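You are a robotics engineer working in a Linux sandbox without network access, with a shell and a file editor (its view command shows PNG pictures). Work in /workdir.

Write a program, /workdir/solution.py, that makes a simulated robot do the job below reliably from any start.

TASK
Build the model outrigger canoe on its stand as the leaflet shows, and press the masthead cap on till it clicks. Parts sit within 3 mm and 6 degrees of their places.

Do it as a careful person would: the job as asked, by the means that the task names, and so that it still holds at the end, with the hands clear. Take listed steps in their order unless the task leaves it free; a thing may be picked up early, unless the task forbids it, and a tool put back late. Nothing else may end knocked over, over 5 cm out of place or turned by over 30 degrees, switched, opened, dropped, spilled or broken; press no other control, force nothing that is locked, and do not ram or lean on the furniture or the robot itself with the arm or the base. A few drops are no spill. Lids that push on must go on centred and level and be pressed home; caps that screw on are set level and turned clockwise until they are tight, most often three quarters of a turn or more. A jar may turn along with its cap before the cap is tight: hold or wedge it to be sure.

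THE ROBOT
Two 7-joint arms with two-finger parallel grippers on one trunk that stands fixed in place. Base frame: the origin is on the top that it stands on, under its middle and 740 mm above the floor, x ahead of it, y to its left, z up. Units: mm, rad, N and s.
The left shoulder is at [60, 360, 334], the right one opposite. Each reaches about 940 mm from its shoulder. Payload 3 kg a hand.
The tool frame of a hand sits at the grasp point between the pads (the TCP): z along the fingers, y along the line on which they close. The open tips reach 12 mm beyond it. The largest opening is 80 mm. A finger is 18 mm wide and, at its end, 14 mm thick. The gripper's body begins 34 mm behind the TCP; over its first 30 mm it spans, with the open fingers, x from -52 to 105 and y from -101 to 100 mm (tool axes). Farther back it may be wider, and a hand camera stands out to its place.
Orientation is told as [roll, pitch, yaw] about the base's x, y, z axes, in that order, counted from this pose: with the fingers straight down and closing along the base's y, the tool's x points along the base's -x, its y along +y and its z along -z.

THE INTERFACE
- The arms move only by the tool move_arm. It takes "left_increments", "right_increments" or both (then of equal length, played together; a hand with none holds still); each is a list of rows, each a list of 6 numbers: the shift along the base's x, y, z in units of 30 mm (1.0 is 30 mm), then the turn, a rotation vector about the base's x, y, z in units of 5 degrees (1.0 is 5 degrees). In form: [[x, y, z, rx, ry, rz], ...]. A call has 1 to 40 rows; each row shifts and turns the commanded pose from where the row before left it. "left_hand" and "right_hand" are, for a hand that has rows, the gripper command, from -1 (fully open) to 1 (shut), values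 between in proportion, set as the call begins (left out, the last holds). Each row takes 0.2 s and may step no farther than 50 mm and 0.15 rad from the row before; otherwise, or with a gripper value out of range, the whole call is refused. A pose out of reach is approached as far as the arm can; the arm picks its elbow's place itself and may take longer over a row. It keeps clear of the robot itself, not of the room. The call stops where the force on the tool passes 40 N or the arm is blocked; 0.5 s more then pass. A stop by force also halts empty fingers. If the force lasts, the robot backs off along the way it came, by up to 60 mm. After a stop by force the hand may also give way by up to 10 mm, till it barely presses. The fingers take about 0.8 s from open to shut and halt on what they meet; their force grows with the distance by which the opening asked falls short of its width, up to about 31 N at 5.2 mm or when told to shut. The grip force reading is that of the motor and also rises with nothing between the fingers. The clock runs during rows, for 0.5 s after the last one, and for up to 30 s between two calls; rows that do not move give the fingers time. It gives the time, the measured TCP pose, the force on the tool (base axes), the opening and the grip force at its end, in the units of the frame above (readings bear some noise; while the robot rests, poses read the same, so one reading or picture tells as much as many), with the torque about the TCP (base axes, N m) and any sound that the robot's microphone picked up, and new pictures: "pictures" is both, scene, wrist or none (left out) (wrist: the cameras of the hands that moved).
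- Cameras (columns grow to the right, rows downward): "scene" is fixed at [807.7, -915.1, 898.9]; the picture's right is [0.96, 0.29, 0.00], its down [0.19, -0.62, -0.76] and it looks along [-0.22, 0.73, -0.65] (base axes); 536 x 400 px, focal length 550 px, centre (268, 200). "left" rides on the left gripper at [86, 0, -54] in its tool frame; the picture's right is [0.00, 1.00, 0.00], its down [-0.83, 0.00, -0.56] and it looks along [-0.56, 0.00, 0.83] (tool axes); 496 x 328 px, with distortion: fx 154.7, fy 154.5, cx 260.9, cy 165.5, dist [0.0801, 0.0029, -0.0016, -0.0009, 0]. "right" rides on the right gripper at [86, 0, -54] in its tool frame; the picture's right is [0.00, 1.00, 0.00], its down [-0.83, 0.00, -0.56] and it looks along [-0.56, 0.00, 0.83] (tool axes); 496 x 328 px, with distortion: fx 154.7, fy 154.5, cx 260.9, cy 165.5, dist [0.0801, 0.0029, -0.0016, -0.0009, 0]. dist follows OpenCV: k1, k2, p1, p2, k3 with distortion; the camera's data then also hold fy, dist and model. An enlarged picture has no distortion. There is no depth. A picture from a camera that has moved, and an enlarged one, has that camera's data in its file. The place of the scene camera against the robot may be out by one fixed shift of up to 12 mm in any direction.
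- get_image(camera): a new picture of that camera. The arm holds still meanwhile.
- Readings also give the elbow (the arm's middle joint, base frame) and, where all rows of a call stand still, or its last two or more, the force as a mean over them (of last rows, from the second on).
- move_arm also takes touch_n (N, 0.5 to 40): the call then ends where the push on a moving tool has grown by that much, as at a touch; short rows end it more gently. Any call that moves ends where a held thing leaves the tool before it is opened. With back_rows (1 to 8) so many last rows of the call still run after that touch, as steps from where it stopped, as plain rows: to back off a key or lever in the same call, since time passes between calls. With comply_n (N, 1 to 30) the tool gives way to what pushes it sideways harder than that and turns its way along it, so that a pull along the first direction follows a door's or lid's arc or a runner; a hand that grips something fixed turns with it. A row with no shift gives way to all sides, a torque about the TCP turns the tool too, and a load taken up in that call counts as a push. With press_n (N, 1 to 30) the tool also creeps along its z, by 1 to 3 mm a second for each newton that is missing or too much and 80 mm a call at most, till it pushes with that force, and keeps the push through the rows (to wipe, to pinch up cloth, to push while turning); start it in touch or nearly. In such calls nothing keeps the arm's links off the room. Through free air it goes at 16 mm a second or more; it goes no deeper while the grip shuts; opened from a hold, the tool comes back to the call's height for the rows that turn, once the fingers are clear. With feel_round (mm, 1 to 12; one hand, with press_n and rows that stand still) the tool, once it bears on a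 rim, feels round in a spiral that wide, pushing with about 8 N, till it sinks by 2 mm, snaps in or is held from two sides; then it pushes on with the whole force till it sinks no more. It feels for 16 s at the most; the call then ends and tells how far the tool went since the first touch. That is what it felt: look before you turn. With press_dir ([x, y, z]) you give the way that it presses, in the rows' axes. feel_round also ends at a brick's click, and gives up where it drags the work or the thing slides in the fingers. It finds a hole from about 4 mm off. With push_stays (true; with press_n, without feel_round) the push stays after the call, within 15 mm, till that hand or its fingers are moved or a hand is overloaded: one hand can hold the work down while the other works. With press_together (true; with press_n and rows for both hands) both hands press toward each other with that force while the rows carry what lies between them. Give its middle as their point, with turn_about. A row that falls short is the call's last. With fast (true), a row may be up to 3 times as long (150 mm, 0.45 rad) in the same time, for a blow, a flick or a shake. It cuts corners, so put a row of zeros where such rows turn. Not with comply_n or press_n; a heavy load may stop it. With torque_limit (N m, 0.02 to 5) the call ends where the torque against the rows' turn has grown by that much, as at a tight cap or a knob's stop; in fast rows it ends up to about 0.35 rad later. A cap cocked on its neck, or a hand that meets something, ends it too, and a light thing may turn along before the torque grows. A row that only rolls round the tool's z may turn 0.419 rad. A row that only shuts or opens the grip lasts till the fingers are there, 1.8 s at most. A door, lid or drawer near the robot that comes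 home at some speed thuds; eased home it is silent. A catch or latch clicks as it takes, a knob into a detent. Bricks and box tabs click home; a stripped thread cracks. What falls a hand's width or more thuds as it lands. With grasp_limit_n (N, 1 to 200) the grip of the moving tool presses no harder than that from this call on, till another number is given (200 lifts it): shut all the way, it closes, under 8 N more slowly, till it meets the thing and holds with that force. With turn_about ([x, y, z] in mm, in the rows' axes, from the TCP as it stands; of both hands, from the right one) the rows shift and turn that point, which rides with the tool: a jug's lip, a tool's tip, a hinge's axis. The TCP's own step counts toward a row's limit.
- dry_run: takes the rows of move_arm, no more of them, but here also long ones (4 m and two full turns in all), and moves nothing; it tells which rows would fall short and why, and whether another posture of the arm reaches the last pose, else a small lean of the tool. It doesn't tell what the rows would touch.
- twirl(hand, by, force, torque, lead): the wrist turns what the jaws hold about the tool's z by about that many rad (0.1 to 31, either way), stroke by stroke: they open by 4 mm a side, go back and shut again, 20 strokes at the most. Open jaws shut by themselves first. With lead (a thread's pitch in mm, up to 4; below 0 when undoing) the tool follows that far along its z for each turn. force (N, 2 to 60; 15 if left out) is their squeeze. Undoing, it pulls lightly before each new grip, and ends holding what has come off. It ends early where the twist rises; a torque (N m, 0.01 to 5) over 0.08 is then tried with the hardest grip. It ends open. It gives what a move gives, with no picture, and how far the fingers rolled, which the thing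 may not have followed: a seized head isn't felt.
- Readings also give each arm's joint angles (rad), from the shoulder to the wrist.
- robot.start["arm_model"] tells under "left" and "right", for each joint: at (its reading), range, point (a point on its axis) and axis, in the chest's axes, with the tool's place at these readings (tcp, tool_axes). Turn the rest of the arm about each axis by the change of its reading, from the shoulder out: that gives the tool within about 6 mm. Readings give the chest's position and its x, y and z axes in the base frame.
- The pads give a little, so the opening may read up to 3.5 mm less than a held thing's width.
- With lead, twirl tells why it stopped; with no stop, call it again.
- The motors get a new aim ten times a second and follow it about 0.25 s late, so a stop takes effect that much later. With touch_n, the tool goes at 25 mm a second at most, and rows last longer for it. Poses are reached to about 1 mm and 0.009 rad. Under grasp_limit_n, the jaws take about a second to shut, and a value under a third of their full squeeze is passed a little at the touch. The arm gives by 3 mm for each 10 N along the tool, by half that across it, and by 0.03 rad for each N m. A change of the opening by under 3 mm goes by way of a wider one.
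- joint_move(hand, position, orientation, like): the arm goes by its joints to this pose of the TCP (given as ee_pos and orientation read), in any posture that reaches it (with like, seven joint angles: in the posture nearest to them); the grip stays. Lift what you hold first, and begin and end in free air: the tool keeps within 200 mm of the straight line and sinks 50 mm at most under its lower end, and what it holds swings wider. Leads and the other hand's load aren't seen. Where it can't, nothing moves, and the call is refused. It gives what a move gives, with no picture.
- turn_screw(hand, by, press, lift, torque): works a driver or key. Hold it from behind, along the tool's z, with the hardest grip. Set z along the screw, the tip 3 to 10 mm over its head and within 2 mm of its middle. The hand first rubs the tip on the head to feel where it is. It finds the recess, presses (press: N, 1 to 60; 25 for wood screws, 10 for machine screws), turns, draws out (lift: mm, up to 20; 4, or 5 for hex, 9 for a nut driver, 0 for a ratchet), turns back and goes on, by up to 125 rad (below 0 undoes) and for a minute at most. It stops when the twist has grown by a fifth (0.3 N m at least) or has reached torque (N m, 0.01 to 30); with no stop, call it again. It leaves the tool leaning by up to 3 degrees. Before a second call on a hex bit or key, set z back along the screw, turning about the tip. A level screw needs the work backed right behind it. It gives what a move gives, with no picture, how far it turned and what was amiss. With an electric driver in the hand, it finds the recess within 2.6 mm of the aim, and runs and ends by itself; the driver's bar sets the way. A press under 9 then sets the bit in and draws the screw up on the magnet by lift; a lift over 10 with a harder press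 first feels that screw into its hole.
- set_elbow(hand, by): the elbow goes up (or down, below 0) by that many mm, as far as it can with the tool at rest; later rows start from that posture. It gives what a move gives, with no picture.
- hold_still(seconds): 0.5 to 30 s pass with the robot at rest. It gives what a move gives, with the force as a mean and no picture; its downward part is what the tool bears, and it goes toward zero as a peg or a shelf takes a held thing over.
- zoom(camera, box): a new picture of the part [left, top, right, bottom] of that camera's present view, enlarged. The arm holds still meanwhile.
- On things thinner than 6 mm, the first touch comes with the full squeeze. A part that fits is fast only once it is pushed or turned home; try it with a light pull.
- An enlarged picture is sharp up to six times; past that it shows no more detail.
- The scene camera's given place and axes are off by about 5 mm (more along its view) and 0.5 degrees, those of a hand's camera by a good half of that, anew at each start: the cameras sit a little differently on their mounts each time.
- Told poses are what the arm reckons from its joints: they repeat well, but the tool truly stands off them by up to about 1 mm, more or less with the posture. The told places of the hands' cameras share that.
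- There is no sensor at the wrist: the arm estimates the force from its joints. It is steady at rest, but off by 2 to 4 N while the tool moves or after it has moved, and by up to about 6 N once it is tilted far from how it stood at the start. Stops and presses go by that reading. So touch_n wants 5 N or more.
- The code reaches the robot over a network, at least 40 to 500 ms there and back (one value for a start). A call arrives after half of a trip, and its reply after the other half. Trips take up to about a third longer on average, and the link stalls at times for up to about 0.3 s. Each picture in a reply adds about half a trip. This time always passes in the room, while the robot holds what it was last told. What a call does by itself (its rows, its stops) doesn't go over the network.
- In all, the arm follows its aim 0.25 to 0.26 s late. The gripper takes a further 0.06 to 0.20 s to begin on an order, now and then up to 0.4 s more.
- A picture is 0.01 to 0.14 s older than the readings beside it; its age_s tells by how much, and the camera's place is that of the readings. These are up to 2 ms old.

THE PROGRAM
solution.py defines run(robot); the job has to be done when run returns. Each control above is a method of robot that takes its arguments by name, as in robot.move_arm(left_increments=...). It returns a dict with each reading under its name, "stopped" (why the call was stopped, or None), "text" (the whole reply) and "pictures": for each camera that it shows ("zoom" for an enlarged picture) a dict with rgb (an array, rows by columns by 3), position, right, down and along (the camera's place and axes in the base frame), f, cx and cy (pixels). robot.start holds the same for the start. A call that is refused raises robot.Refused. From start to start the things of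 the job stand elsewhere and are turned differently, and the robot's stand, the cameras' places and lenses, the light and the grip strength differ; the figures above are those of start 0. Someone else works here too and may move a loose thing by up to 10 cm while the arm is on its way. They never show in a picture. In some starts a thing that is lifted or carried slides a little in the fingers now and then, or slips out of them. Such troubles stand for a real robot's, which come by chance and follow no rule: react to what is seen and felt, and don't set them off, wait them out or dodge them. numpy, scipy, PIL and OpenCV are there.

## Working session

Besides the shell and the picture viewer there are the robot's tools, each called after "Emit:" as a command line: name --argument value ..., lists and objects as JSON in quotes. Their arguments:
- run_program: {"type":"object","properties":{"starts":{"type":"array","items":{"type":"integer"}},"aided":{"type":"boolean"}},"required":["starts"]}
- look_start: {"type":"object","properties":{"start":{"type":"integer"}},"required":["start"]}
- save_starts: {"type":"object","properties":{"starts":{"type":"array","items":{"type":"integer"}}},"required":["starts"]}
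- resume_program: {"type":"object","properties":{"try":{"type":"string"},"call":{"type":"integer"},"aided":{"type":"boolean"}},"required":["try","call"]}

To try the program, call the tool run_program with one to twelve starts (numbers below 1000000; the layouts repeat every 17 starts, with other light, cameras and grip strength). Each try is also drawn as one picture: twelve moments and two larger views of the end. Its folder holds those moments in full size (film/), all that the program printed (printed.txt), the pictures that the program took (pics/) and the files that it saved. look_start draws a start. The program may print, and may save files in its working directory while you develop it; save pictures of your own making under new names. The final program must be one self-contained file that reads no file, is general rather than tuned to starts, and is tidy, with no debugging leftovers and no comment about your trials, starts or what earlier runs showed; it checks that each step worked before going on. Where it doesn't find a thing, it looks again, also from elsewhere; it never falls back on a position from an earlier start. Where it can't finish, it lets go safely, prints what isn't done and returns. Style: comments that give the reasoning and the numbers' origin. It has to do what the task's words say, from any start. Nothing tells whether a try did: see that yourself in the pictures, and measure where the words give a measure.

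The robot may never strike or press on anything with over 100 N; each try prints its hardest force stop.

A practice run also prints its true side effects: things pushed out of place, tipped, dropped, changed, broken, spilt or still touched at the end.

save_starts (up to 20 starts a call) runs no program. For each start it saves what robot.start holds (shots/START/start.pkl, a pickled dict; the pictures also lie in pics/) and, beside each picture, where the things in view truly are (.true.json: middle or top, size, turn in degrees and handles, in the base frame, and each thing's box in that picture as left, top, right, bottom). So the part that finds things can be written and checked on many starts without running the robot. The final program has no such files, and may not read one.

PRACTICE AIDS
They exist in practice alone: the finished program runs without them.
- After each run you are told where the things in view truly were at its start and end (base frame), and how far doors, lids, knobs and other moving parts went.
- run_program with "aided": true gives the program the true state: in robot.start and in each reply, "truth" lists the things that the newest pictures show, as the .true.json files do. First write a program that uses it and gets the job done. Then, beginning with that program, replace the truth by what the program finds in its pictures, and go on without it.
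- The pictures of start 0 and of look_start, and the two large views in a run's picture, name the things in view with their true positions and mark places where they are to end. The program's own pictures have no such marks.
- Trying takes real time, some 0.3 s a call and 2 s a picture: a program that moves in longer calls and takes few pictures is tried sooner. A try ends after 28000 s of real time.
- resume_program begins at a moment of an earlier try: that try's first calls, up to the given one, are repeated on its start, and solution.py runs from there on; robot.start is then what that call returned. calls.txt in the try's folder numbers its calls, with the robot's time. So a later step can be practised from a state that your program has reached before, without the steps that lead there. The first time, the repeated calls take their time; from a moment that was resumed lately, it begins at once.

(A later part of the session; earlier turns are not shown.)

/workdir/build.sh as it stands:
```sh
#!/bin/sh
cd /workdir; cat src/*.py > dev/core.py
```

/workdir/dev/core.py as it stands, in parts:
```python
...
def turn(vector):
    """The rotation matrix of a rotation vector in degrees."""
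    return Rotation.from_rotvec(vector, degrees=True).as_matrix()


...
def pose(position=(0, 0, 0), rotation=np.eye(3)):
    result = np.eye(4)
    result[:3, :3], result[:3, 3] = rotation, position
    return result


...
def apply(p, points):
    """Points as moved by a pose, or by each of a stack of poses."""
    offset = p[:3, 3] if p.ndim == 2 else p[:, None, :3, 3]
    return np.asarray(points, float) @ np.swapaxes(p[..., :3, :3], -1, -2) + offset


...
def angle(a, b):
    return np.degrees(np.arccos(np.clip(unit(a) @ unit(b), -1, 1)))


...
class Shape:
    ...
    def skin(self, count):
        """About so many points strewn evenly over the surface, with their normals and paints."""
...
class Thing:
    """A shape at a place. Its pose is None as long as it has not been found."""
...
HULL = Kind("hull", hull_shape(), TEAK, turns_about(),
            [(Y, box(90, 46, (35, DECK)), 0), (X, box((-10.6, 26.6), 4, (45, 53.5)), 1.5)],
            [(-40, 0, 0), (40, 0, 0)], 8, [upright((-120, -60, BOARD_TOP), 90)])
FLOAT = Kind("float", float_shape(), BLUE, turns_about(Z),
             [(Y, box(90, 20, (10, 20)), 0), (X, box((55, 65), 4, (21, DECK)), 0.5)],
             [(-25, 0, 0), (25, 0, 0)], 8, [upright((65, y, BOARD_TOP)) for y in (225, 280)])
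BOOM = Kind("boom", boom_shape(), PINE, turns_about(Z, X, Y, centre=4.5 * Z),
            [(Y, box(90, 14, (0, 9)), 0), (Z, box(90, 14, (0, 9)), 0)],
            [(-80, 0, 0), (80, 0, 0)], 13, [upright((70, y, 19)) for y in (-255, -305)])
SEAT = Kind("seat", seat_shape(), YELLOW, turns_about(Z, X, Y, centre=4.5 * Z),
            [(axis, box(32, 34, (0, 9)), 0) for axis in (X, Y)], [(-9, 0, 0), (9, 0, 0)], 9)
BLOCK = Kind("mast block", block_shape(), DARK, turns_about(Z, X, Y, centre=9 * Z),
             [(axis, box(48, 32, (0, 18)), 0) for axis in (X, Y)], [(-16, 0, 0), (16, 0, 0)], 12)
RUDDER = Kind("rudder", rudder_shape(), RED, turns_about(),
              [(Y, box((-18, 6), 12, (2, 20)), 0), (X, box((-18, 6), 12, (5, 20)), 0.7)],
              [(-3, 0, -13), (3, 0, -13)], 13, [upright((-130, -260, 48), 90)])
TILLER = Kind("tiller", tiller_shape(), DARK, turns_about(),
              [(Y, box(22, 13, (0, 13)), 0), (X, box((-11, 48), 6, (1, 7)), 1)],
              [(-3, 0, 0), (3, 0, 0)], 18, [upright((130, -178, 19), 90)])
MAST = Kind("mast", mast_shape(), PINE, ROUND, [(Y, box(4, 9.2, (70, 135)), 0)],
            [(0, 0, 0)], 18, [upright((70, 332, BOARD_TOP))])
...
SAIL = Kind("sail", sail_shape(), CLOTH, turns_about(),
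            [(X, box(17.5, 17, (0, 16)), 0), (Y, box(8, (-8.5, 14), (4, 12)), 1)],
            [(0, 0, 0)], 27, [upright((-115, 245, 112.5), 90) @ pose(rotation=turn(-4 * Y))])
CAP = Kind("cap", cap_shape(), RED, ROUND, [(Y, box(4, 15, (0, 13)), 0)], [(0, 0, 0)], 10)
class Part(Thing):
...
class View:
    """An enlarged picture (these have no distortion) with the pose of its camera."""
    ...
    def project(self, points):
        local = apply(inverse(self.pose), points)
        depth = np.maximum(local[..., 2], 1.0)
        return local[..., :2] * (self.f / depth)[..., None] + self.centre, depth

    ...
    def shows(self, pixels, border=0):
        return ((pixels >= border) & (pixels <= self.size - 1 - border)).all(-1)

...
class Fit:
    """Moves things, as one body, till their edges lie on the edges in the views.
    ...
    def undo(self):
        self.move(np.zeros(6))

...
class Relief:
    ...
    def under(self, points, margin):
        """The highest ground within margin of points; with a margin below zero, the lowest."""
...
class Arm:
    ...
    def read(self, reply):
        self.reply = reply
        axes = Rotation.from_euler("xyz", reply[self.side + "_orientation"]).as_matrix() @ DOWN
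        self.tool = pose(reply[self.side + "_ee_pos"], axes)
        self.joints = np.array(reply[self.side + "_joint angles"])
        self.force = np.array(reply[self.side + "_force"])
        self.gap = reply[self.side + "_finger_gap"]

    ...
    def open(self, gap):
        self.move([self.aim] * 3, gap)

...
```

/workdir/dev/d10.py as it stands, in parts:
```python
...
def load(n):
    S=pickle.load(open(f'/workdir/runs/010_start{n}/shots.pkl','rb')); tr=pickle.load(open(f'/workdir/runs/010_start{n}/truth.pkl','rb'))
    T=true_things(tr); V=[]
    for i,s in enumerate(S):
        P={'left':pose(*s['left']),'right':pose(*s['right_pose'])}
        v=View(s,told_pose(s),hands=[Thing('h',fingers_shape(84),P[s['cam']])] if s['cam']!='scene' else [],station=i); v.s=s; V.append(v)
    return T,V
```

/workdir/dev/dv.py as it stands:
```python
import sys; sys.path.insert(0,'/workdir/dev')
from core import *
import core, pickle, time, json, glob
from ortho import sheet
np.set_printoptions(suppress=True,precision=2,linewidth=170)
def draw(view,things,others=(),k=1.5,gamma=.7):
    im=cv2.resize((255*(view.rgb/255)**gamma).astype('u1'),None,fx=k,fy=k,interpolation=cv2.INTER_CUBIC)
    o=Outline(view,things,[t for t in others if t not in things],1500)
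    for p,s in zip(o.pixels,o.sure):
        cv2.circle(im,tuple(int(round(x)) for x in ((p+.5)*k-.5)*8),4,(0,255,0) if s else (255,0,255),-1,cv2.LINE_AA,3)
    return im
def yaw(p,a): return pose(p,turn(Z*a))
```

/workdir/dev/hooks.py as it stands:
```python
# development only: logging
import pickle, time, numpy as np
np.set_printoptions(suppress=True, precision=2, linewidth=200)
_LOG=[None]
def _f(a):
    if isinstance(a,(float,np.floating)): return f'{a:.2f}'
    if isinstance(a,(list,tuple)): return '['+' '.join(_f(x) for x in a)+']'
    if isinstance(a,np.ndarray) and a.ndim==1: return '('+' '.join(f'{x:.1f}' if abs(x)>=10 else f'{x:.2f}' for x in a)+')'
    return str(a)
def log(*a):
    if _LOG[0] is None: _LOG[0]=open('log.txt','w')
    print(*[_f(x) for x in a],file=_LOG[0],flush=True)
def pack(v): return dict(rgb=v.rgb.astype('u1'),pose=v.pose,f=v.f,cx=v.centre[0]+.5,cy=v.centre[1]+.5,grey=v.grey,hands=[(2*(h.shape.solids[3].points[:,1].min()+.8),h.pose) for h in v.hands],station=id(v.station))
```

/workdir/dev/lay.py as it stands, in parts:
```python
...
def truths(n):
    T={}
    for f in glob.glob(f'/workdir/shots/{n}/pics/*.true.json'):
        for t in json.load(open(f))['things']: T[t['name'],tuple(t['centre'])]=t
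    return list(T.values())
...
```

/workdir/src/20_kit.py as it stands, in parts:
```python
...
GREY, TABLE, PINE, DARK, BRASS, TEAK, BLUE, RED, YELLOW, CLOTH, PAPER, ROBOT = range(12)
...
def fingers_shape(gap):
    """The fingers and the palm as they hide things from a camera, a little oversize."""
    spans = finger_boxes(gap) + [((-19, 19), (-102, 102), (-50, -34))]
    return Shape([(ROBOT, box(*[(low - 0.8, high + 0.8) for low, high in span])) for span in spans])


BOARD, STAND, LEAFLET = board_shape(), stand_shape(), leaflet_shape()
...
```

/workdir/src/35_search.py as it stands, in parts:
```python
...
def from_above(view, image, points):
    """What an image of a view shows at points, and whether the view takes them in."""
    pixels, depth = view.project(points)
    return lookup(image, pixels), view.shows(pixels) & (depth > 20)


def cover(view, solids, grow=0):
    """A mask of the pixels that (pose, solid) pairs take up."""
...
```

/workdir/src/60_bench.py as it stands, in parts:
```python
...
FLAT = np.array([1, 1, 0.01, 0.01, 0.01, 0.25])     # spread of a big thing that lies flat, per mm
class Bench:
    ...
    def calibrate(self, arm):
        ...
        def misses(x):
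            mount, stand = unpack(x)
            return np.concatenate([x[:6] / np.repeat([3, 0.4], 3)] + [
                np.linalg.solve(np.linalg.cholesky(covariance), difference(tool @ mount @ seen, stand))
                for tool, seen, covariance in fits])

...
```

Emit:
run_program --starts '[5]'

```text
start 5: the program ran to its end; ended at 96 s after 49 calls; force stops 0; side effects: none; picture: runs/011_start5/film.png
truly, at the start (base frame, mm): canoe hull middle [435.0, -197.0, 42.0], turned 90.0 degrees; outrigger float middle [392.0, 143.0, 41.0], turned -88.0 degrees; cross boom middle [625.0, -395.0, 24.0], turned 180.0 degrees; outrigger float middle [705.0, 170.0, 41.0], turned 101.0 degrees; cross boom middle [625.0, -445.0, 24.0], turned 180.0 degrees; mast block middle [431.0, -507.0, 19.0], turned 100.0 degrees; stern seat middle [502.0, -333.0, 17.0], turned -111.0 degrees; canoe rudder middle [425.0, -415.0, 51.0], turned 90.0 degrees; canoe tiller middle [685.0, -299.0, 26.0], turned 90.0 degrees; canoe mast middle [625.0, 192.0, 93.0], turned 90.0 degrees; lateen sail middle [437.0, 105.0, 112.0], turned 90.0 degrees; masthead cap middle [488.0, -137.0, 21.0], turned -19.0 degrees; model stand middle [610.0, -140.0, 33.0], turned 90.0 degrees; canoe work board middle [555.0, -140.0, 66.0], turned 90.0 degrees; canoe leaflet middle [250.0, -118.0, 133.0], turned 85.0 degrees
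truly, at the end (base frame, mm): canoe hull middle [435.0, -197.0, 42.0], turned 90.0 degrees; outrigger float middle [392.0, 143.0, 41.0], turned -88.0 degrees; cross boom middle [625.0, -395.0, 24.0], turned 180.0 degrees; outrigger float middle [705.0, 170.0, 41.0], turned 101.0 degrees; cross boom middle [625.0, -445.0, 24.0], turned 180.0 degrees; mast block middle [431.0, -507.0, 19.0], turned 100.0 degrees; stern seat middle [502.0, -333.0, 17.0], turned -111.0 degrees; canoe rudder middle [425.0, -415.0, 51.0], turned 90.0 degrees; canoe tiller middle [685.0, -299.0, 26.0], turned 90.0 degrees; canoe mast middle [625.0, 192.0, 93.0], turned 90.0 degrees; lateen sail middle [437.0, 105.0, 112.0], turned 90.0 degrees; masthead cap middle [488.0, -137.0, 21.0], turned -19.0 degrees; canoe leaflet middle [250.0, -118.0, 133.0], turned 85.0 degrees
```

```bash
cd /workdir && cat $(ls -d runs/*_start5 | tail -1)/log.txt
```

```text
(0.04 -0.72 -0.22 2.61 -0.15 1.24 -0.07)
(-0.06 -0.70 -0.13 2.62 -0.09 1.23 -0.13) clock: 4.8
left_ee_pos: [389.9, 429.8, 369.9]
left_orientation: [0.0, 0.0, 0.0]
left_force: [-0.4, -0.1, -0.3]
left_torque: [-0.07, 0.07, 0.07]
left_f (-0.30 0.30 -0.10 0.00 0.00 0.00)
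(-0.09 -0.70 -0.10 2.61 -0.07 1.23 -0.14)
(-0.09 -0.70 -0.10 2.61 -0.07 1.23 -0.14) clock: 8.9
left_ee_pos: [389.8, 429.8, 369.9]
left_orientation: [0.0, 0.0, 0.0]
left_force: [-1.1, -0.3, -1.1]
left_torque: [-0.04, -0.02, 0.07]
left_ (-0.30 0.50 0.20 0.00 0.00 0.00)
board (554.0 -138.0 0.00) (0.00 0.00 0.00)
grey (76.3 78.0 71.7)
grey (71.1 74.6 67.7)
0.75 (556.0 -140.7 -0.00)
cal left 0.84 458 (610.6 -138.4 22.4)
cal left 0.86 461 (611.4 -139.4 22.1)
cal left 0.85 436 (611.1 -141.3 21.9)
cal left 0.82 465 (609.7 -141.1 21.8)
mount (-1.03 -0.71 -2.36 -0.18 0.01 0.04 1.39 -0.45 0.03) (610.1 -139.7 24.0) [(-0.02 -0.00 -0.33 0.02 0.07 -0.05) (-0.05 -0.12 0.02 -0.03 0.32 -0.05) (0.44 0.01 0.16 -0.18 0.24 0.03) (0.03 0.01 0.28 -0.07 0.30 0.06)]
cal right 0.85 457 (608.5 -138.5 24.5)
cal right 0.85 453 (608.5 -141.0 24.7)
cal right 0.87 445 (610.6 -141.6 24.3)
cal right 0.82 465 (612.5 -140.5 24.2)
mount (0.52 0.72 1.47 -0.18 -0.07 -0.07 0.97 1.97 0.03) (610.5 -139.6 24.0) [(-0.02 0.04 0.00 0.07 0.30 -0.07) (0.24 -0.10 -0.27 0.16 0.09 -0.11) (-0.24 -0.01 0.17 0.05 -0.23 0.07) (-0.06 -0.01 0.23 -0.04 -0.10 0.01)]
```

Emit:
run_program --starts '[0,2,4,7,8]'

```text
start 0: the program ran to its end; ended at 73 s after 50 calls; force stops 0; side effects: none; picture: runs/012_start0/film.png
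truly, at the start (base frame, mm): canoe hull middle [335.0, -47.0, 42.0], turned 90.0 degrees; outrigger float middle [520.0, 235.0, 41.0], turned 180.0 degrees; cross boom middle [525.0, -245.0, 24.0], turned 180.0 degrees; outrigger float middle [524.0, 440.0, 29.0], turned -158.0 degrees; cross boom middle [525.0, -295.0, 24.0], turned 180.0 degrees; mast block middle [387.0, -318.0, 21.0], turned 15.0 degrees; stern seat middle [451.0, -339.0, 17.0], turned 151.0 degrees; canoe rudder middle [325.0, -265.0, 51.0], turned 90.0 degrees; canoe tiller middle [585.0, -149.0, 26.0], turned 90.0 degrees; canoe mast middle [525.0, 342.0, 93.0], turned 90.0 degrees; lateen sail middle [337.0, 255.0, 112.0], turned 90.0 degrees; masthead cap middle [403.0, 417.0, 8.0], turned -8.0 degrees; model stand middle [510.0, 10.0, 33.0], turned 90.0 degrees; canoe work board middle [455.0, 10.0, 66.0], turned 90.0 degrees; canoe leaflet middle [163.0, 40.0, 133.0], turned 88.0 degrees
truly, at the end (base frame, mm): canoe hull middle [335.0, -47.0, 42.0], turned 90.0 degrees; outrigger float middle [520.0, 235.0, 41.0], turned 180.0 degrees; cross boom middle [525.0, -245.0, 24.0], turned 180.0 degrees; outrigger float middle [524.0, 440.0, 29.0], turned -158.0 degrees; cross boom middle [525.0, -295.0, 24.0], turned 180.0 degrees; mast block middle [387.0, -318.0, 21.0], turned 15.0 degrees; stern seat middle [451.0, -339.0, 17.0], turned 151.0 degrees; canoe rudder middle [325.0, -265.0, 51.0], turned 90.0 degrees; canoe tiller middle [585.0, -149.0, 26.0], turned 90.0 degrees; canoe mast middle [525.0, 342.0, 93.0], turned 90.0 degrees; lateen sail middle [337.0, 255.0, 112.0], turned 90.0 degrees; masthead cap middle [403.0, 417.0, 8.0], turned -8.0 degrees

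start 2: the program ran to its end; ended at 79 s after 49 calls; force stops 0; side effects: none; picture: runs/012_start2/film.png
truly, at the start (base frame, mm): canoe hull middle [435.0, -197.0, 42.0], turned 90.0 degrees; outrigger float middle [647.0, 308.0, 10.0], turned -138.0 degrees; cross boom middle [625.0, -395.0, 24.0], turned 180.0 degrees; outrigger float middle [620.0, 140.0, 41.0], turned 180.0 degrees; cross boom middle [625.0, -445.0, 24.0], turned 180.0 degrees; mast block middle [533.0, -525.0, 9.0], turned -4.0 degrees; stern seat middle [368.0, -490.0, 11.0], turned 113.0 degrees; canoe rudder middle [425.0, -415.0, 51.0], turned 90.0 degrees; canoe tiller middle [685.0, -299.0, 26.0], turned 90.0 degrees; canoe mast middle [625.0, 192.0, 93.0], turned 90.0 degrees; lateen sail middle [437.0, 105.0, 112.0], turned 90.0 degrees; masthead cap middle [542.0, 216.0, 21.0], turned 34.0 degrees; model stand middle [610.0, -140.0, 33.0], turned 90.0 degrees; canoe work board middle [555.0, -140.0, 66.0], turned 90.0 degrees; canoe leaflet middle [270.0, -173.0, 133.0], turned 91.0 degrees
truly, at the end (base frame, mm): canoe hull middle [435.0, -197.0, 42.0], turned 90.0 degrees; outrigger float middle [647.0, 308.0, 10.0], turned -138.0 degrees; cross boom middle [625.0, -395.0, 24.0], turned 180.0 degrees; outrigger float middle [620.0, 140.0, 41.0], turned 180.0 degrees; cross boom middle [625.0, -445.0, 24.0], turned 180.0 degrees; mast block middle [533.0, -525.0, 9.0], turned -4.0 degrees; stern seat middle [368.0, -490.0, 11.0], turned 113.0 degrees; canoe rudder middle [425.0, -415.0, 51.0], turned 90.0 degrees; canoe tiller middle [685.0, -299.0, 26.0], turned 90.0 degrees; canoe mast middle [625.0, 192.0, 93.0], turned 90.0 degrees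; lateen sail middle [437.0, 105.0, 112.0], turned 90.0 degrees; masthead cap middle [542.0, 216.0, 21.0], turned 34.0 degrees; canoe leaflet middle [270.0, -173.0, 133.0], turned 91.0 degrees

start 4: the program ran to its end; ended at 86 s after 51 calls; force stops 0; side effects: none; picture: runs/012_start4/film.png
truly, at the start (base frame, mm): canoe hull middle [349.0, -147.0, 42.0], turned -87.0 degrees; outrigger float middle [570.0, 135.0, 41.0], turned 180.0 degrees; cross boom middle [575.0, -345.0, 24.0], turned 180.0 degrees; outrigger float middle [570.0, 190.0, 41.0], turned 180.0 degrees; cross boom middle [575.0, -395.0, 24.0], turned 180.0 degrees; mast block middle [526.0, -469.0, 16.0], turned -145.0 degrees; stern seat middle [552.0, -291.0, 17.0], turned -55.0 degrees; canoe rudder middle [375.0, -365.0, 51.0], turned 90.0 degrees; canoe tiller middle [635.0, -249.0, 26.0], turned 90.0 degrees; canoe mast middle [575.0, 242.0, 93.0], turned 90.0 degrees; lateen sail middle [387.0, 155.0, 112.0], turned 90.0 degrees; masthead cap middle [434.0, -56.0, 21.0], turned 72.0 degrees; model stand middle [560.0, -90.0, 33.0], turned 90.0 degrees; canoe work board middle [505.0, -90.0, 66.0], turned 90.0 degrees; canoe leaflet middle [200.0, -90.0, 133.0], turned 90.0 degrees
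truly, at the end (base frame, mm): canoe hull middle [349.0, -147.0, 42.0], turned -87.0 degrees; outrigger float middle [570.0, 135.0, 41.0], turned 180.0 degrees; cross boom middle [575.0, -345.0, 24.0], turned 180.0 degrees; outrigger float middle [570.0, 190.0, 41.0], turned 180.0 degrees; cross boom middle [575.0, -395.0, 24.0], turned 180.0 degrees; mast block middle [526.0, -469.0, 16.0], turned -145.0 degrees; stern seat middle [552.0, -291.0, 17.0], turned -55.0 degrees; canoe rudder middle [375.0, -365.0, 51.0], turned 90.0 degrees; canoe tiller middle [635.0, -249.0, 26.0], turned 90.0 degrees; canoe mast middle [575.0, 242.0, 93.0], turned 90.0 degrees; lateen sail middle [387.0, 155.0, 112.0], turned 90.0 degrees; masthead cap middle [434.0, -56.0, 21.0], turned 72.0 degrees

start 7: the program ran to its end; ended at 77 s after 49 calls; force stops 0; side effects: none; picture: runs/012_start7/film.png
truly, at the start (base frame, mm): canoe hull middle [385.0, -47.0, 42.0], turned 90.0 degrees; outrigger float middle [570.0, 235.0, 41.0], turned 180.0 degrees; cross boom middle [575.0, -245.0, 24.0], turned 180.0 degrees; outrigger float middle [488.0, 355.0, 41.0], turned -108.0 degrees; cross boom middle [575.0, -295.0, 24.0], turned 180.0 degrees; mast block middle [615.0, -362.0, 17.0], turned -19.0 degrees; stern seat middle [364.0, -405.0, 5.0], turned 130.0 degrees; canoe rudder middle [375.0, -265.0, 51.0], turned 90.0 degrees; canoe tiller middle [635.0, -150.0, 26.0], turned 90.0 degrees; canoe mast middle [575.0, 342.0, 93.0], turned 90.0 degrees; lateen sail middle [387.0, 255.0, 112.0], turned 90.0 degrees; masthead cap middle [684.0, -48.0, 9.0], turned -129.0 degrees; model stand middle [560.0, 10.0, 33.0], turned 90.0 degrees; canoe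 work board middle [505.0, 10.0, 66.0], turned 90.0 degrees; canoe leaflet middle [212.0, -45.0, 133.0], turned 87.0 degrees
truly, at the end (base frame, mm): canoe hull middle [385.0, -47.0, 42.0], turned 90.0 degrees; outrigger float middle [570.0, 235.0, 41.0], turned 180.0 degrees; cross boom middle [575.0, -245.0, 24.0], turned 180.0 degrees; outrigger float middle [488.0, 355.0, 41.0], turned -108.0 degrees; cross boom middle [575.0, -295.0, 24.0], turned 180.0 degrees; mast block middle [615.0, -362.0, 17.0], turned -19.0 degrees; stern seat middle [364.0, -405.0, 5.0], turned 130.0 degrees; canoe rudder middle [375.0, -265.0, 51.0], turned 90.0 degrees; canoe tiller middle [635.0, -150.0, 26.0], turned 90.0 degrees; canoe mast middle [575.0, 342.0, 93.0], turned 90.0 degrees; lateen sail middle [387.0, 255.0, 112.0], turned 90.0 degrees; masthead cap middle [684.0, -48.0, 9.0], turned -129.0 degrees

start 8: the program ran to its end; ended at 75 s after 49 calls; force stops 0; side effects: none; picture: runs/012_start8/film.png
truly, at the start (base frame, mm): canoe hull middle [385.0, -47.0, 42.0], turned 90.0 degrees; outrigger float middle [520.0, 423.0, 29.0], turned 26.0 degrees; cross boom middle [575.0, -245.0, 24.0], turned 180.0 degrees; outrigger float middle [570.0, 290.0, 41.0], turned 180.0 degrees; cross boom middle [575.0, -295.0, 24.0], turned 180.0 degrees; mast block middle [508.0, -363.0, 15.0], turned 0.0 degrees; stern seat middle [273.0, -267.0, 5.0], turned -49.0 degrees; canoe tiller middle [635.0, -149.0, 26.0], turned 90.0 degrees; canoe mast middle [575.0, 342.0, 93.0], turned 90.0 degrees; lateen sail middle [387.0, 255.0, 112.0], turned 90.0 degrees; masthead cap middle [435.0, 270.0, 21.0], turned -96.0 degrees; model stand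 middle [560.0, 10.0, 33.0], turned 90.0 degrees; canoe work board middle [505.0, 10.0, 66.0], turned 90.0 degrees
truly, at the end (base frame, mm): canoe hull middle [385.0, -47.0, 42.0], turned 90.0 degrees; outrigger float middle [520.0, 423.0, 29.0], turned 26.0 degrees; cross boom middle [575.0, -245.0, 24.0], turned 180.0 degrees; outrigger float middle [570.0, 290.0, 41.0], turned 180.0 degrees; cross boom middle [575.0, -295.0, 24.0], turned 180.0 degrees; mast block middle [508.0, -363.0, 15.0], turned 0.0 degrees; stern seat middle [273.0, -267.0, 5.0], turned -49.0 degrees; canoe rudder middle [375.0, -265.0, 51.0], turned 90.0 degrees; canoe tiller middle [635.0, -149.0, 26.0], turned 90.0 degrees; canoe mast middle [575.0, 342.0, 93.0], turned 90.0 degrees; lateen sail middle [387.0, 255.0, 112.0], turned 90.0 degrees; masthead cap middle [435.0, 270.0, 21.0], turned -96.0 degrees
```

```bash
cd /workdir && grep -h -E "^(mount|grey|board)" runs/012_*/log.txt | cut -c1-100
```

```text
board (452.0 6.00 0.00) (0.00 0.00 0.00)
grey (93.8 96.3 84.3)
grey (108.7 106.9 89.5)
mount (0.03 -0.96 -1.79 -0.17 -0.01 -0.04 0.65 -0.55 0.11) (509.6 9.44 24.0) [(-0.32 0.13 -0.10 0.05
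mount (1.21 -1.58 -2.90 -0.28 -0.06 -0.09 -1.55 -0.98 0.02) (510.0 10.0 24.0) [(-0.03 -0.03 0.06 -0.
board (548.0 -132.0 0.00) (0.00 0.00 0.00)
grey (92.8 92.3 86.3)
grey (111.2 112.3 102.4)
mount (-1.37 -0.05 -8.98 -0.13 -0.26 -0.08 4.40 -2.48 -0.05) (610.1 -140.1 24.0) [(-0.01 -0.16 -0.06
mount (0.71 1.24 1.90 -0.23 -0.10 -0.14 1.21 2.86 -0.06) (609.9 -139.7 24.0) [(0.05 0.28 -0.13 0.04 
board (500.0 -90.0 0.00) (0.00 0.00 0.00)
grey (92.1 94.1 83.7)
grey (79.2 79.0 68.0)
mount (-0.91 -1.26 -1.34 -0.43 -0.15 -0.07 1.49 1.24 -0.00) (559.5 -89.8 24.0) [(-0.04 0.12 0.08 -0.
mount (2.79 0.57 -8.96 -0.20 -0.05 -0.12 -3.81 -2.01 0.02) (560.4 -89.7 24.0) [(0.02 0.00 -0.35 -0.1
board (500.0 12.0 0.00) (0.00 0.00 0.00)
grey (94.7 94.3 85.6)
grey (94.5 91.1 77.2)
mount (-1.39 -1.13 -1.87 -0.31 -0.08 0.01 1.68 0.38 -0.04) (559.5 9.18 24.0) [(-0.03 0.04 0.24 -0.07
mount (0.64 -2.80 1.53 -0.47 -0.24 -0.15 1.02 0.17 0.01) (559.9 10.1 24.0) [(-0.31 -0.12 0.07 -0.24 
board (500.0 12.0 0.00) (0.00 0.00 0.00)
grey (86.5 86.0 74.1)
grey (87.2 86.1 74.1)
mount (1.72 -1.62 -2.83 -0.11 0.12 0.02 -0.83 -3.33 0.11) (560.0 9.90 24.0) [(0.08 0.08 0.16 -0.03 -
mount (-4.18 -0.17 0.01 -0.06 -0.10 0.03 4.44 -2.12 -0.20) (560.3 10.0 24.0) [(0.17 -0.10 0.28 0.03 
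```

```bash
cd /workdir && sed -i 's|x\[:6\] / np.repeat(\[3, 0.4\], 3)|x[:6] / (3, 3, 6, 0.4, 0.4, 0.4)|' src/60_bench.py && cat >> src/35_search.py <<'E'
class Evidence:
    """Where the views show paints that the things already known do not account for."""

    UNSURE = 0.25       # the worth of a place that a view does not show

    def __init__(self, views, known):
        self.views, self.known, self.maps = views, known, {}

    def image(self, view, paint):
        if (view, paint) not in self.maps:
            solids = [(t.pose, s) for t in self.known + view.hands for s in t.shape.solids
                      if s.paint != GREY]
            same = cover(view, [(where, s) for where, s in solids if s.paint == paint], 3)
            likeness = np.maximum(view.likeness(paint), self.UNSURE * cover(view, solids))
            self.maps[view, paint] = np.where(same, self.UNSURE, likeness).astype(np.float32)
        return self.maps[view, paint]

    def at(self, view, paint, points):
        seen, inside = from_above(view, self.image(view, paint), points)
        return np.where(inside, seen - self.UNSURE, 0), inside

    def spots(self, kind, relief, middle, reach, count):
        """The places within reach of middle where most of the kind's paint shows."""
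        ticks = [np.arange(m - r, m + r, 3) for m, r in zip(middle, reach)]
        grid = np.stack(np.meshgrid(*ticks, 0, indexing="ij"), -1)[:, :, 0]
        grid[..., 2] = relief.under(grid, -8) + 10
        seen, inside = np.sum([self.at(view, kind.paint, grid) for view in self.views], 0)
        worth = cv2.GaussianBlur(seen / (inside + 1), (0, 0), 1 + kind.shape.radius / 50)
        for _ in range(count):
            spot = grid[np.unravel_index(worth.argmax(), worth.shape)]
            worth[np.linalg.norm(grid - spot, axis=2) < 10 + kind.shape.radius] = -1
            yield spot - 10 * Z

    def worth(self, shape, poses):
        """For each pose, how well the colours in the views agree with the shape's paints."""
        points, normals, paints = shape.skin(160)
        placed = apply(poses, points)
        facing = normals @ np.swapaxes(poses[:, :3, :3], 1, 2)
        total, count = 0.0, len(points) / 4
        for view in self.showing(placed[0]):
            front = ((view.eye - placed) * facing).sum(2) > 0
            for paint in np.unique(paints):
                seen, inside = self.at(view, paint, placed[:, paints == paint])
                total = total + (seen * front[:, paints == paint]).sum(1)
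                count = count + (inside * front[:, paints == paint]).sum(1)
        return total / count + np.zeros(len(poses))

    def showing(self, points):
        """The views that take in most of these points, the sharpest one last."""
        views = [v for v in self.views if v.shows(v.project(points)[0]).mean() > 0.3]
        return sorted(views, key=lambda v: v.f / v.project(points)[1].mean())

    def lay(self, shape, rest, spot):
        """The best pose, with its worth, of a shape that lies in one way near a spot."""
        random = np.random.default_rng(0)
        base = pose(-(rest @ shape.middle) * (1, 1, 0) - (shape.corners @ rest[2]).min() * Z, rest)
        scale = np.array([4 + shape.radius / 4] * 2 + [180])
        trials = random.uniform(-1, 1, (500, 3)) * scale
        for share in (0.2, 0.1, 0.04, 0):
            poses = np.tile(pose(spot), (len(trials), 1, 1))
            poses[:, :2, 3] += trials[:, :2]
            poses[:, :3, :3] = turn(trials[:, 2:] * Z)
            worth = self.worth(shape, poses @ base)
            trials = np.repeat(trials[np.argsort(-worth)[:10]], 20, 0)
            trials += random.normal(size=trials.shape) * scale * (share, share, share / 3)
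        return worth.max(), poses[worth.argmax()] @ base


def slack(shape, mm):
    """The spread of a pose by which no point of the shape is much more than mm off."""
    half = np.ptp(shape.corners, axis=0) / 2
    return np.r_[mm, mm, mm, np.minimum(np.degrees(mm / np.sqrt(half @ half - half ** 2)), 4 * mm)]


def choose(part, guesses, evidence, mm):
    """Fits the part from each guess, leaves it at the best, and gives how well that is borne out."""
    results = []
    for guess in guesses:
        part.pose = guess
        views = evidence.showing(part.corners)[-4:]
        if views:
            fit = Fit([part], views, evidence.known, slack(part.shape, mm))
            colour = evidence.worth(part.shape, part.pose[None])[0]
            results.append((fit.score + colour / 2, part.pose))
            log("  guess", part.name, part.middle, part.pose[:3, 2], fit.score, fit.count, colour)
    score, part.pose = max(results, key=lambda result: result[0], default=(0.0, None))
    return score


def search(part, evidence, relief, middle, reach, count):
    """Looks for a loose part within reach (x, y) of middle; leaves and gives the best match."""
    laid = [evidence.lay(part.shape, rest, spot)
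            for spot in evidence.spots(part.kind, relief, middle, reach, count)
            for rest in part.kind.rests]
    laid.sort(key=lambda match: -match[0])
    log("  laid", [w for w, _ in laid])
    guesses = [where for worth, where in laid[:5] if worth > max(0.0, laid[0][0] - 0.15)]
    return choose(part, guesses, evidence, 4)


E
cat > dev/sv.py <<'E'
exec(open('/workdir/dev/dv.py').read())
import hooks, lay
def _plog(*a): print(*[hooks._f(x) for x in a])
core.log=_plog
def unpack(d): return View(d,d['pose'],d['grey'],[Thing('f',fingers_shape(round(g)),p) for g,p in d['hands']],d['station'])
def survey(n):
    d=pickle.load(open(sorted(glob.glob(f'/workdir/runs/*_start{n}/survey.pkl'))[-1],'rb'))
    return [unpack(v) for v in d['views']],Thing('board',BOARD,d['board']),Thing('stand',STAND,d['stand']),d
KINDS=[HULL,SAIL,MAST,FLOAT,FLOAT,BOOM,BOOM,RUDDER,TILLER,BLOCK,SEAT,CAP]
E
./build.sh; cat > /tmp/t1.py <<'E'
exec(open('/workdir/dev/sv.py').read())
for n in map(int,sys.argv[1:]):
    V,board,stand,d=survey(n); V=V[2:]; t=time.time()
    f=Fit([board],V[-8:],[stand],2*FLAT); print(n,'board',f.score,board.pose[:3,3],round(time.time()-t,1))
    known=[board,stand]; parts=[Part(k) for k in KINDS]; used=[]
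    for p in parts:
        for h in p.kind.homes:
            if id(h) in used or p.pose is not None: continue
            used.append(id(h))
            s=choose(p,[board.pose@h],Evidence(V,known),1.5)
            if s>0.6: known=known+[p]
            else: p.pose=None
    print(round(time.time()-t,1))
    for p in parts:
        if p.pose is None:
            s=search(p,Evidence(V,known),Relief(known),board.pose[:2,3]-(70,0),(300,600),4)
            tr=min([x for x in lay.truths(n) if x['name'].split()[-1]==p.name.split()[-1]],key=lambda x:np.linalg.norm(x['centre']-p.middle))
            print('=>',p.name,round(s,2),p.middle-tr['centre'],round(angle(p.pose[:3,2],Z)),tr['tilt'],round(np.degrees(np.arctan2(p.pose[1,0],p.pose[0,0]))),tr['yaw'],'t',round(time.time()-t,1))
            if s>0.6: known=known+[p]
E
python3 /tmp/t1.py 2 4
```

```text
2 board 0.6266835927963257 [ 558.23 -143.25   -5.54] 1.1
  guess hull (434.0 -197.9 40.3) (-0.01 -0.00 1.00) 0.80 876 0.12
  guess sail (438.1 98.4 110.8) (-0.04 -0.08 1.00) 0.93 738 0.42
  guess mast (629.1 188.7 87.6) (0.00 -0.00 1.00) 0.94 108 0.32
  guess float (623.7 82.0 34.6) (0.00 -0.01 1.00) 0.18 241 -0.14
  guess float (623.5 136.8 34.7) (-0.01 -0.02 1.00) 0.94 265 0.45
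  guess boom (628.2 -393.4 18.9) (-0.01 -0.00 1.00) 0.98 222 0.24
  guess boom (628.5 -444.2 18.3) (-0.01 -0.03 1.00) 0.93 119 0.35
  guess rudder (426.4 -415.4 44.7) (-0.01 0.01 1.00) 0.88 63 0.32
  guess tiller (688.4 -301.8 20.8) (-0.00 -0.02 1.00) 0.80 143 0.35
3.2
  laid [0.41 0.31 0.00 0.00 0.00 0.00 0.00 0.00]
  guess float (649.7 306.8 9.61) (-0.67 0.74 -0.04) 0.85 181 0.41
  guess float (677.0 313.0 27.0) (-0.04 0.04 1.00) 0.49 134 0.26
=> float 1.06 [ 2.67 -1.16 -0.39] 92 90 -138 -138.0 t 3.5
  laid [0.44 0.43 0.41 0.40 0.40 0.32 0.29 0.26 0.00 0.00 0.00 0.00]
  guess mast block (530.0 -516.7 21.7) (0.07 0.99 -0.15) 0.86 69 0.40
  guess mast block (235.3 -241.9 23.8) (-0.94 -0.35 -0.02) 0.75 30 0.13
  guess mast block (536.7 -513.3 15.3) (-0.32 0.94 -0.12) 0.53 68 0.33
  guess mast block (535.6 -525.6 4.89) (0.01 0.04 1.00) 0.90 86 0.26
  guess mast block (231.2 -237.1 16.1) (-0.93 -0.32 -0.16) 0.71 36 0.32
=> mast block 1.06 [-2.99  8.33 12.72] 99 0 149 -4.0 t 4.1
  laid [0.49 0.49 0.44 0.00 0.00 0.00 0.00 0.00 0.00 0.00 0.00 0.00]
  guess seat (365.8 -489.8 17.0) (0.84 -0.54 -0.08) 0.40 36 0.47
  guess seat (368.5 -488.5 15.6) (0.94 -0.34 0.06) 0.42 31 0.48
  guess seat (368.3 -492.1 4.37) (0.12 -0.01 0.99) 0.61 46 0.41
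=> seat 0.81 [ 0.27 -2.08 -6.63] 7 18 -156 113.0 t 5.8
  laid [0.56 0.55 0.53 0.52 0.00 0.00 0.00 0.00 0.00 0.00 0.00 0.00 -0.00 -0.00 -0.01 -0.01]
  guess cap (548.9 210.0 9.35) (0.65 -0.62 -0.43) 0.74 51 0.53
  guess cap (549.4 209.9 9.30) (0.00 -0.00 1.00) 0.81 22 0.53
  guess cap (550.5 209.1 7.92) (0.77 -0.63 -0.10) 0.79 42 0.52
  guess cap (546.7 212.2 8.78) (0.00 -0.02 -1.00) 0.68 44 0.51
=> cap 1.08 [  7.42  -6.15 -11.7 ] 0 0 -24 34.0 t 6.9
4 board 0.44798997044563293 [506.26 -90.91  -8.15] 1.1
  guess hull (386.6 -148.6 34.9) (-0.00 -0.00 1.00) 0.22 800 -0.14
  guess sail (385.6 148.8 110.8) (-0.04 -0.08 1.00) 0.96 812 0.44
  guess mast (574.6 240.1 85.4) (0.01 -0.01 1.00) 0.90 105 0.35
  guess float (570.4 131.4 34.5) (-0.00 0.01 1.00) 0.85 220 0.39
  guess float (570.8 186.6 34.4) (-0.01 0.01 1.00) 0.91 294 0.45
  guess boom (579.2 -342.8 15.0) (0.02 -0.08 1.00) 0.91 244 0.41
  guess boom (579.3 -394.3 14.5) (0.01 0.03 1.00) 0.92 172 0.34
  guess rudder (377.2 -364.9 42.7) (-0.00 -0.00 1.00) 0.84 66 0.25
  guess tiller (637.9 -251.9 17.7) (-0.01 -0.01 1.00) 0.64 151 0.34
3.2
  laid [0.35 0.34 0.34 0.29 0.29 0.28 0.28 0.28 0.28 0.28 0.27 0.27 0.26 0.26 0.26 0.25 0.24 0.23 0.00 0.00 0.00 0.00 0.00 0.00]
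  guess hull (259.5 253.7 24.6) (-0.49 0.16 -0.86) 0.15 229 0.34
  guess hull (265.2 245.4 20.1) (-0.89 0.21 0.40) 0.14 699 0.34
  guess hull (277.7 250.4 28.2) (0.03 -0.02 -1.00) 0.26 215 0.30
  guess hull (259.4 222.7 20.6) (-0.81 0.42 0.40) 0.14 349 0.27
  guess hull (463.6 364.2 19.5) (0.21 -0.87 0.44) 0.13 565 0.28
=> hull 0.42 [-71.28 397.36 -13.75] 178 0 -108 -87.0 t 4.7
  laid [0.47 0.44 0.43 0.40 0.37 0.37 0.32 0.32 0.17 0.13 0.12 0.10]
  guess mast block (523.5 -467.5 22.9) (-0.54 0.84 0.05) 0.60 68 0.45
  guess mast block (530.3 -466.9 16.2) (-0.45 0.79 0.41) 0.58 79 0.43
  guess mast block (531.8 -470.1 7.46) (0.01 -0.21 0.98) 0.87 84 0.39
  guess mast block (521.5 -468.1 24.1) (0.82 0.51 -0.27) 0.51 78 0.45
  guess mast block (521.5 -473.9 14.9) (1.00 0.02 -0.00) 0.40 75 0.34
=> mast block 1.07 [ 5.84 -1.14 -8.54] 12 16 -146 -145.0 t 5.3
  laid [0.40 0.39 0.33 0.01 0.00 0.00 0.00 0.00 0.00 0.00 -0.00 -0.00]
  guess seat (553.5 -290.9 19.2) (0.99 -0.15 -0.04) 0.37 179 0.37
  guess seat (549.1 -293.5 19.8) (-1.00 0.01 -0.01) 0.38 158 0.35
  guess seat (552.7 -291.1 15.9) (-0.02 0.01 1.00) 0.79 244 0.31
=> seat 0.94 [ 0.7  -0.1  -1.14] 1 0 126 -55.0 t 8.0
  laid [0.45 0.43 0.40 0.36 0.05 0.03 0.02 0.02 0.00 0.00 0.00 0.00 0.00 -0.03 -0.04 -0.05]
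  guess cap (433.6 -55.5 16.2) (-0.07 -0.01 -1.00) 0.78 123 0.46
  guess cap (433.7 -54.8 15.2) (-0.04 0.10 -0.99) 0.70 126 0.43
  guess cap (433.8 -55.4 19.4) (0.05 0.02 1.00) 0.87 81 0.47
  guess cap (431.7 -55.7 13.5) (-0.97 -0.24 0.06) 0.48 104 0.33
=> cap 1.11 [-0.25  0.57 -1.62] 3 0 166 72.0 t 9.8
```

```bash
cd /workdir && sed -i "s|Thing('board',BOARD,d\['board'\])|Thing('board',BOARD,d['stand']@inverse(STAND_ON_BOARD))|" dev/sv.py && python3 /tmp/t1.py 2 0 5 7 8 | grep -v laid | awk '/guess (mast block|seat|cap)/{next}{print}'; python3 - <<'E'
exec(open('/workdir/dev/sv.py').read())
for n in (2,4):
  V,board,stand,d=survey(n)
  for i,v in enumerate(V[2:]):
    f=Fit([stand,board],[v],[],(3,3,3,.01,.01,.01),pose(stand.pose[:3,3])); print(n,i,round(v.f),f.change[:3],round(f.score,2),f.count); f.undo()
E
```

```text
2 board 0.7040007710456848 [ 555.75 -139.6    -0.  ] 1.4
  guess hull (434.0 -197.3 40.7) (-0.00 -0.00 1.00) 0.84 885 0.12
  guess sail (436.2 103.1 115.5) (-0.04 -0.08 1.00) 0.97 744 0.42
  guess mast (625.4 191.4 93.0) (-0.00 -0.00 1.00) 0.95 108 0.30
  guess float (621.2 86.3 39.9) (-0.00 -0.01 1.00) 0.16 249 -0.13
  guess float (620.0 140.1 39.5) (-0.00 -0.03 1.00) 0.95 258 0.45
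  guess boom (625.1 -393.7 23.3) (-0.00 -0.01 1.00) 0.97 220 0.23
  guess boom (625.2 -443.9 23.4) (-0.00 -0.01 1.00) 0.96 127 0.34
  guess rudder (424.6 -414.8 50.1) (-0.01 -0.00 1.00) 0.88 59 0.32
  guess tiller (685.5 -299.0 25.0) (-0.01 0.01 1.00) 0.89 144 0.35
3.8
  guess float (649.9 306.7 9.31) (-0.68 0.74 -0.04) 0.85 180 0.41
  guess float (677.0 313.1 27.0) (-0.04 0.04 1.00) 0.49 137 0.26
=> float 1.05 [ 2.95 -1.3  -0.69] 92 90 -137 -138.0 t 4.2
=> mast block 0.86 [-297.58  282.77   15.17] 91 0 -172 -4.0 t 4.9
=> seat 0.82 [ 0.28 -2.1  -6.75] 7 18 -157 113.0 t 6.7
=> cap 1.06 [  7.37  -6.17 -11.62] 0 0 177 34.0 t 7.9
0 board 0.6842626929283142 [455.68   9.1   -0.  ] 1.3
  guess hull (335.3 -47.4 42.3) (-0.00 0.00 1.00) 0.81 806 0.08
  guess sail (336.8 251.7 115.3) (-0.04 -0.07 1.00) 0.95 426 -0.05
  guess mast (525.4 340.9 93.0) (-0.00 0.00 1.00) 0.93 91 0.25
  guess float (520.1 234.2 39.7) (0.00 -0.01 1.00) 0.97 350 0.54
  guess float (520.9 289.8 40.4) (0.00 -0.01 1.00) 0.19 408 -0.15
  guess boom (525.7 -245.0 23.8) (0.00 -0.01 1.00) 0.89 281 0.31
  guess boom (525.6 -294.9 23.8) (0.00 0.00 1.00) 0.92 279 0.27
  guess rudder (325.5 -265.3 50.7) (-0.02 -0.01 1.00) 0.88 108 0.30
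  guess tiller (585.1 -150.3 25.0) (-0.01 -0.01 1.00) 0.93 159 0.43
3.8
  guess float (525.2 439.1 26.6) (-0.00 0.00 1.00) 0.97 227 0.41
  guess float (517.7 456.0 10.3) (-0.37 0.92 -0.15) 0.58 311 0.20
=> float 1.17 [ 1.22 -0.87 -2.44] 0 0 -158 -158.0 t 4.3
=> mast block 1.22 [ 0.68  0.17 -1.87] 2 0 15 15.0 t 5.6
=> seat 1.09 [-2.46 -2.46 12.1 ] 116 0 145 151.0 t 7.9
=> cap 1.12 [0.75 0.37 1.03] 157 132 165 -8.0 t 9.1
5 board 0.6971390843391418 [ 555.51 -140.9     0.  ] 1.2
  guess hull (435.4 -197.4 41.6) (-0.01 -0.00 1.00) 0.83 847 0.16
  guess sail (437.0 101.7 115.5) (-0.04 -0.07 1.00) 0.96 745 0.36
  guess mast (625.5 191.2 93.0) (-0.00 -0.00 1.00) 0.94 115 0.30
  guess float (620.6 83.4 41.1) (-0.00 0.01 1.00) 0.17 249 -0.14
  guess float (620.2 137.9 41.0) (0.00 -0.01 1.00) 0.17 259 -0.12
  guess boom (625.9 -395.7 23.9) (-0.00 -0.02 1.00) 0.97 227 0.24
  guess boom (625.9 -446.0 23.9) (-0.00 -0.01 1.00) 0.96 118 0.27
  guess rudder (425.3 -415.7 50.4) (-0.01 -0.00 1.00) 0.87 62 0.27
  guess tiller (685.9 -299.9 25.5) (-0.01 -0.01 1.00) 0.92 143 0.43
3.3
  guess float (393.4 139.0 34.6) (-0.03 0.01 1.00) 0.93 279 0.45
  guess float (706.3 168.7 39.0) (0.02 -0.00 1.00) 0.91 182 0.39
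  guess float (374.9 135.4 21.6) (-0.99 -0.05 -0.16) 0.56 392 0.38
  guess float (689.6 182.8 19.9) (-0.98 -0.20 0.02) 0.36 163 0.31
=> float 1.16 [ 1.37 -4.03 -6.38] 2 0 92 -88.0 t 4.1
  guess float (706.3 168.7 39.0) (0.02 -0.00 1.00) 0.91 182 0.39
  guess float (689.6 182.8 19.9) (-0.98 -0.20 0.02) 0.36 163 0.31
=> float 1.11 [ 1.3  -1.34 -2.05] 1 0 -78 101.0 t 4.4
=> mast block 0.77 [-11.91   6.23  17.66] 83 24 176 100.0 t 5.0
=> seat 0.85 [ 1.45 -0.12  1.  ] 3 0 159 -111.0 t 7.0
=> cap 1.1 [ 0.53 -0.07 -0.52] 3 0 140 -19.0 t 9.0
7 board 0.6443145275115967 [506.38   9.63  -0.  ] 1.3
  guess hull (385.4 -47.7 42.3) (-0.00 0.00 1.00) 0.78 804 0.10
  guess sail (386.7 252.7 115.0) (-0.04 -0.07 1.00) 0.97 453 0.44
  guess mast (576.3 341.3 92.9) (-0.00 -0.00 1.00) 0.94 84 0.31
  guess float (570.4 234.9 39.2) (0.00 -0.00 1.00) 0.94 217 0.52
  guess float (571.6 290.5 40.2) (-0.00 -0.01 1.00) 0.17 295 -0.13
  guess boom (575.9 -244.9 23.4) (0.00 -0.01 1.00) 0.95 228 0.35
  guess boom (575.9 -294.8 23.4) (0.00 -0.01 1.00) 0.90 221 0.34
  guess rudder (375.7 -265.0 50.4) (-0.01 -0.01 1.00) 0.91 92 0.24
  guess tiller (635.2 -150.5 24.8) (-0.01 -0.01 1.00) 0.93 152 0.41
3.4
  guess float (489.2 354.8 37.8) (0.01 -0.02 1.00) 0.93 337 0.51
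  guess float (502.0 351.0 19.2) (0.91 -0.32 -0.27) 0.75 269 0.42
=> float 1.19 [ 1.17 -0.24 -3.22] 1 0 72 -108.0 t 4.0
=> mast block 1.08 [ 10.4    2.12 -11.81] 19 22 -19 -19.0 t 4.8
=> seat 1.14 [ 0.94 -0.02 -0.73] 2 0 130 130.0 t 6.6
=> cap 0.97 [-0.77 -0.71  0.53] 4 0 -130 -129.0 t 7.9
8 board 0.6380746960639954 [505.73   9.56  -0.  ] 1.2
  guess hull (384.3 -47.0 41.0) (-0.00 -0.00 1.00) 0.83 809 0.14
  guess sail (386.7 252.7 115.2) (-0.04 -0.07 1.00) 0.96 456 0.46
  guess mast (576.1 341.4 92.9) (-0.00 -0.00 1.00) 0.94 75 0.33
  guess float (571.1 235.4 40.1) (-0.00 -0.01 1.00) 0.17 237 -0.12
  guess float (570.7 289.7 39.6) (-0.00 -0.01 1.00) 0.94 305 0.48
  guess boom (575.0 -244.8 23.5) (0.00 -0.01 1.00) 0.97 223 0.35
  guess boom (575.1 -294.8 23.5) (-0.00 -0.01 1.00) 0.97 220 0.34
  guess rudder (374.7 -265.3 50.2) (-0.01 -0.01 1.00) 0.92 94 0.28
  guess tiller (635.8 -149.8 24.8) (-0.01 -0.01 1.00) 0.94 147 0.39
3.4
  guess float (521.8 422.9 25.8) (-0.00 0.00 1.00) 0.95 158 0.38
  guess float (519.1 434.1 13.7) (-0.41 0.82 0.40) 0.54 222 0.30
=> float 1.14 [ 1.82 -0.12 -3.25] 0 0 -154 26.0 t 3.8
=> mast block 0.85 [ 4.95  0.22 -8.1 ] 14 27 -6 0.0 t 4.5
=> seat 1.25 [-0.36 -0.45 -2.28] 4 0 -50 -49.0 t 6.6
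=> cap 1.17 [ 0.48  0.01 -0.35] 2 0 -168 -96.0 t 7.4
2 0 331 [-0.27 -0.08  0.36] 0.79 444
2 1 337 [ 0.25 -0.37  0.2 ] 0.8 440
2 2 255 [ 0.59 -0.6   0.07] 0.78 469
2 3 337 [ 0.29 -0.36 -0.05] 0.8 454
2 4 332 [ 0.24 -0.12 -0.04] 0.84 448
2 5 331 [-0.29 -0.45 -0.28] 0.85 434
2 6 252 [-0.3   0.05 -0.34] 0.76 463
2 7 331 [0.07 0.28 0.09] 0.82 454
2 8 385 [2.95 0.51 0.45] 0.77 167
2 9 384 [3.44 0.59 0.41] 0.95 87
2 10 509 [-0.63 -0.13  0.31] 0.83 368
2 11 690 [ 1.81 -1.12 -0.68] 0.74 341
2 12 389 [0.71 1.16 0.31] 0.59 247
2 13 391 [0.6  1.07 0.03] 0.74 91
2 14 680 [-1.71  1.04 -0.16] 0.81 412
2 15 690 [-1.48  0.87 -0.82] 0.74 213
4 0 333 [-0.92  0.32  0.05] 0.73 441
4 1 333 [-0.96  0.42  0.57] 0.83 441
4 2 254 [-1.07 -0.1   0.38] 0.86 466
4 3 329 [-0.52 -0.27 -0.12] 0.82 453
4 4 329 [ 0.1  -0.2  -0.22] 0.83 441
4 5 337 [-0.27 -0.03 -0.29] 0.79 443
4 6 256 [0.16 0.28 0.01] 0.84 462
4 7 337 [ 0.06 -0.19  0.31] 0.8 453
4 8 440 [-1.42 -0.82 -1.16] 0.75 224
4 9 405 [-1.19 -3.7   1.62] 0.9 110
4 10 481 [-3.83 -1.43 -0.61] 0.79 360
4 11 648 [-2.21 -1.7  -0.16] 0.57 327
4 12 374 [ 1.17  0.85 -1.66] 0.64 401
4 13 420 [ 1.43 -0.27  0.05] 0.79 106
4 14 617 [-0.08 -0.51  0.59] 0.8 417
4 15 666 [-1.57 -0.34  1.74] 0.65 237
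```

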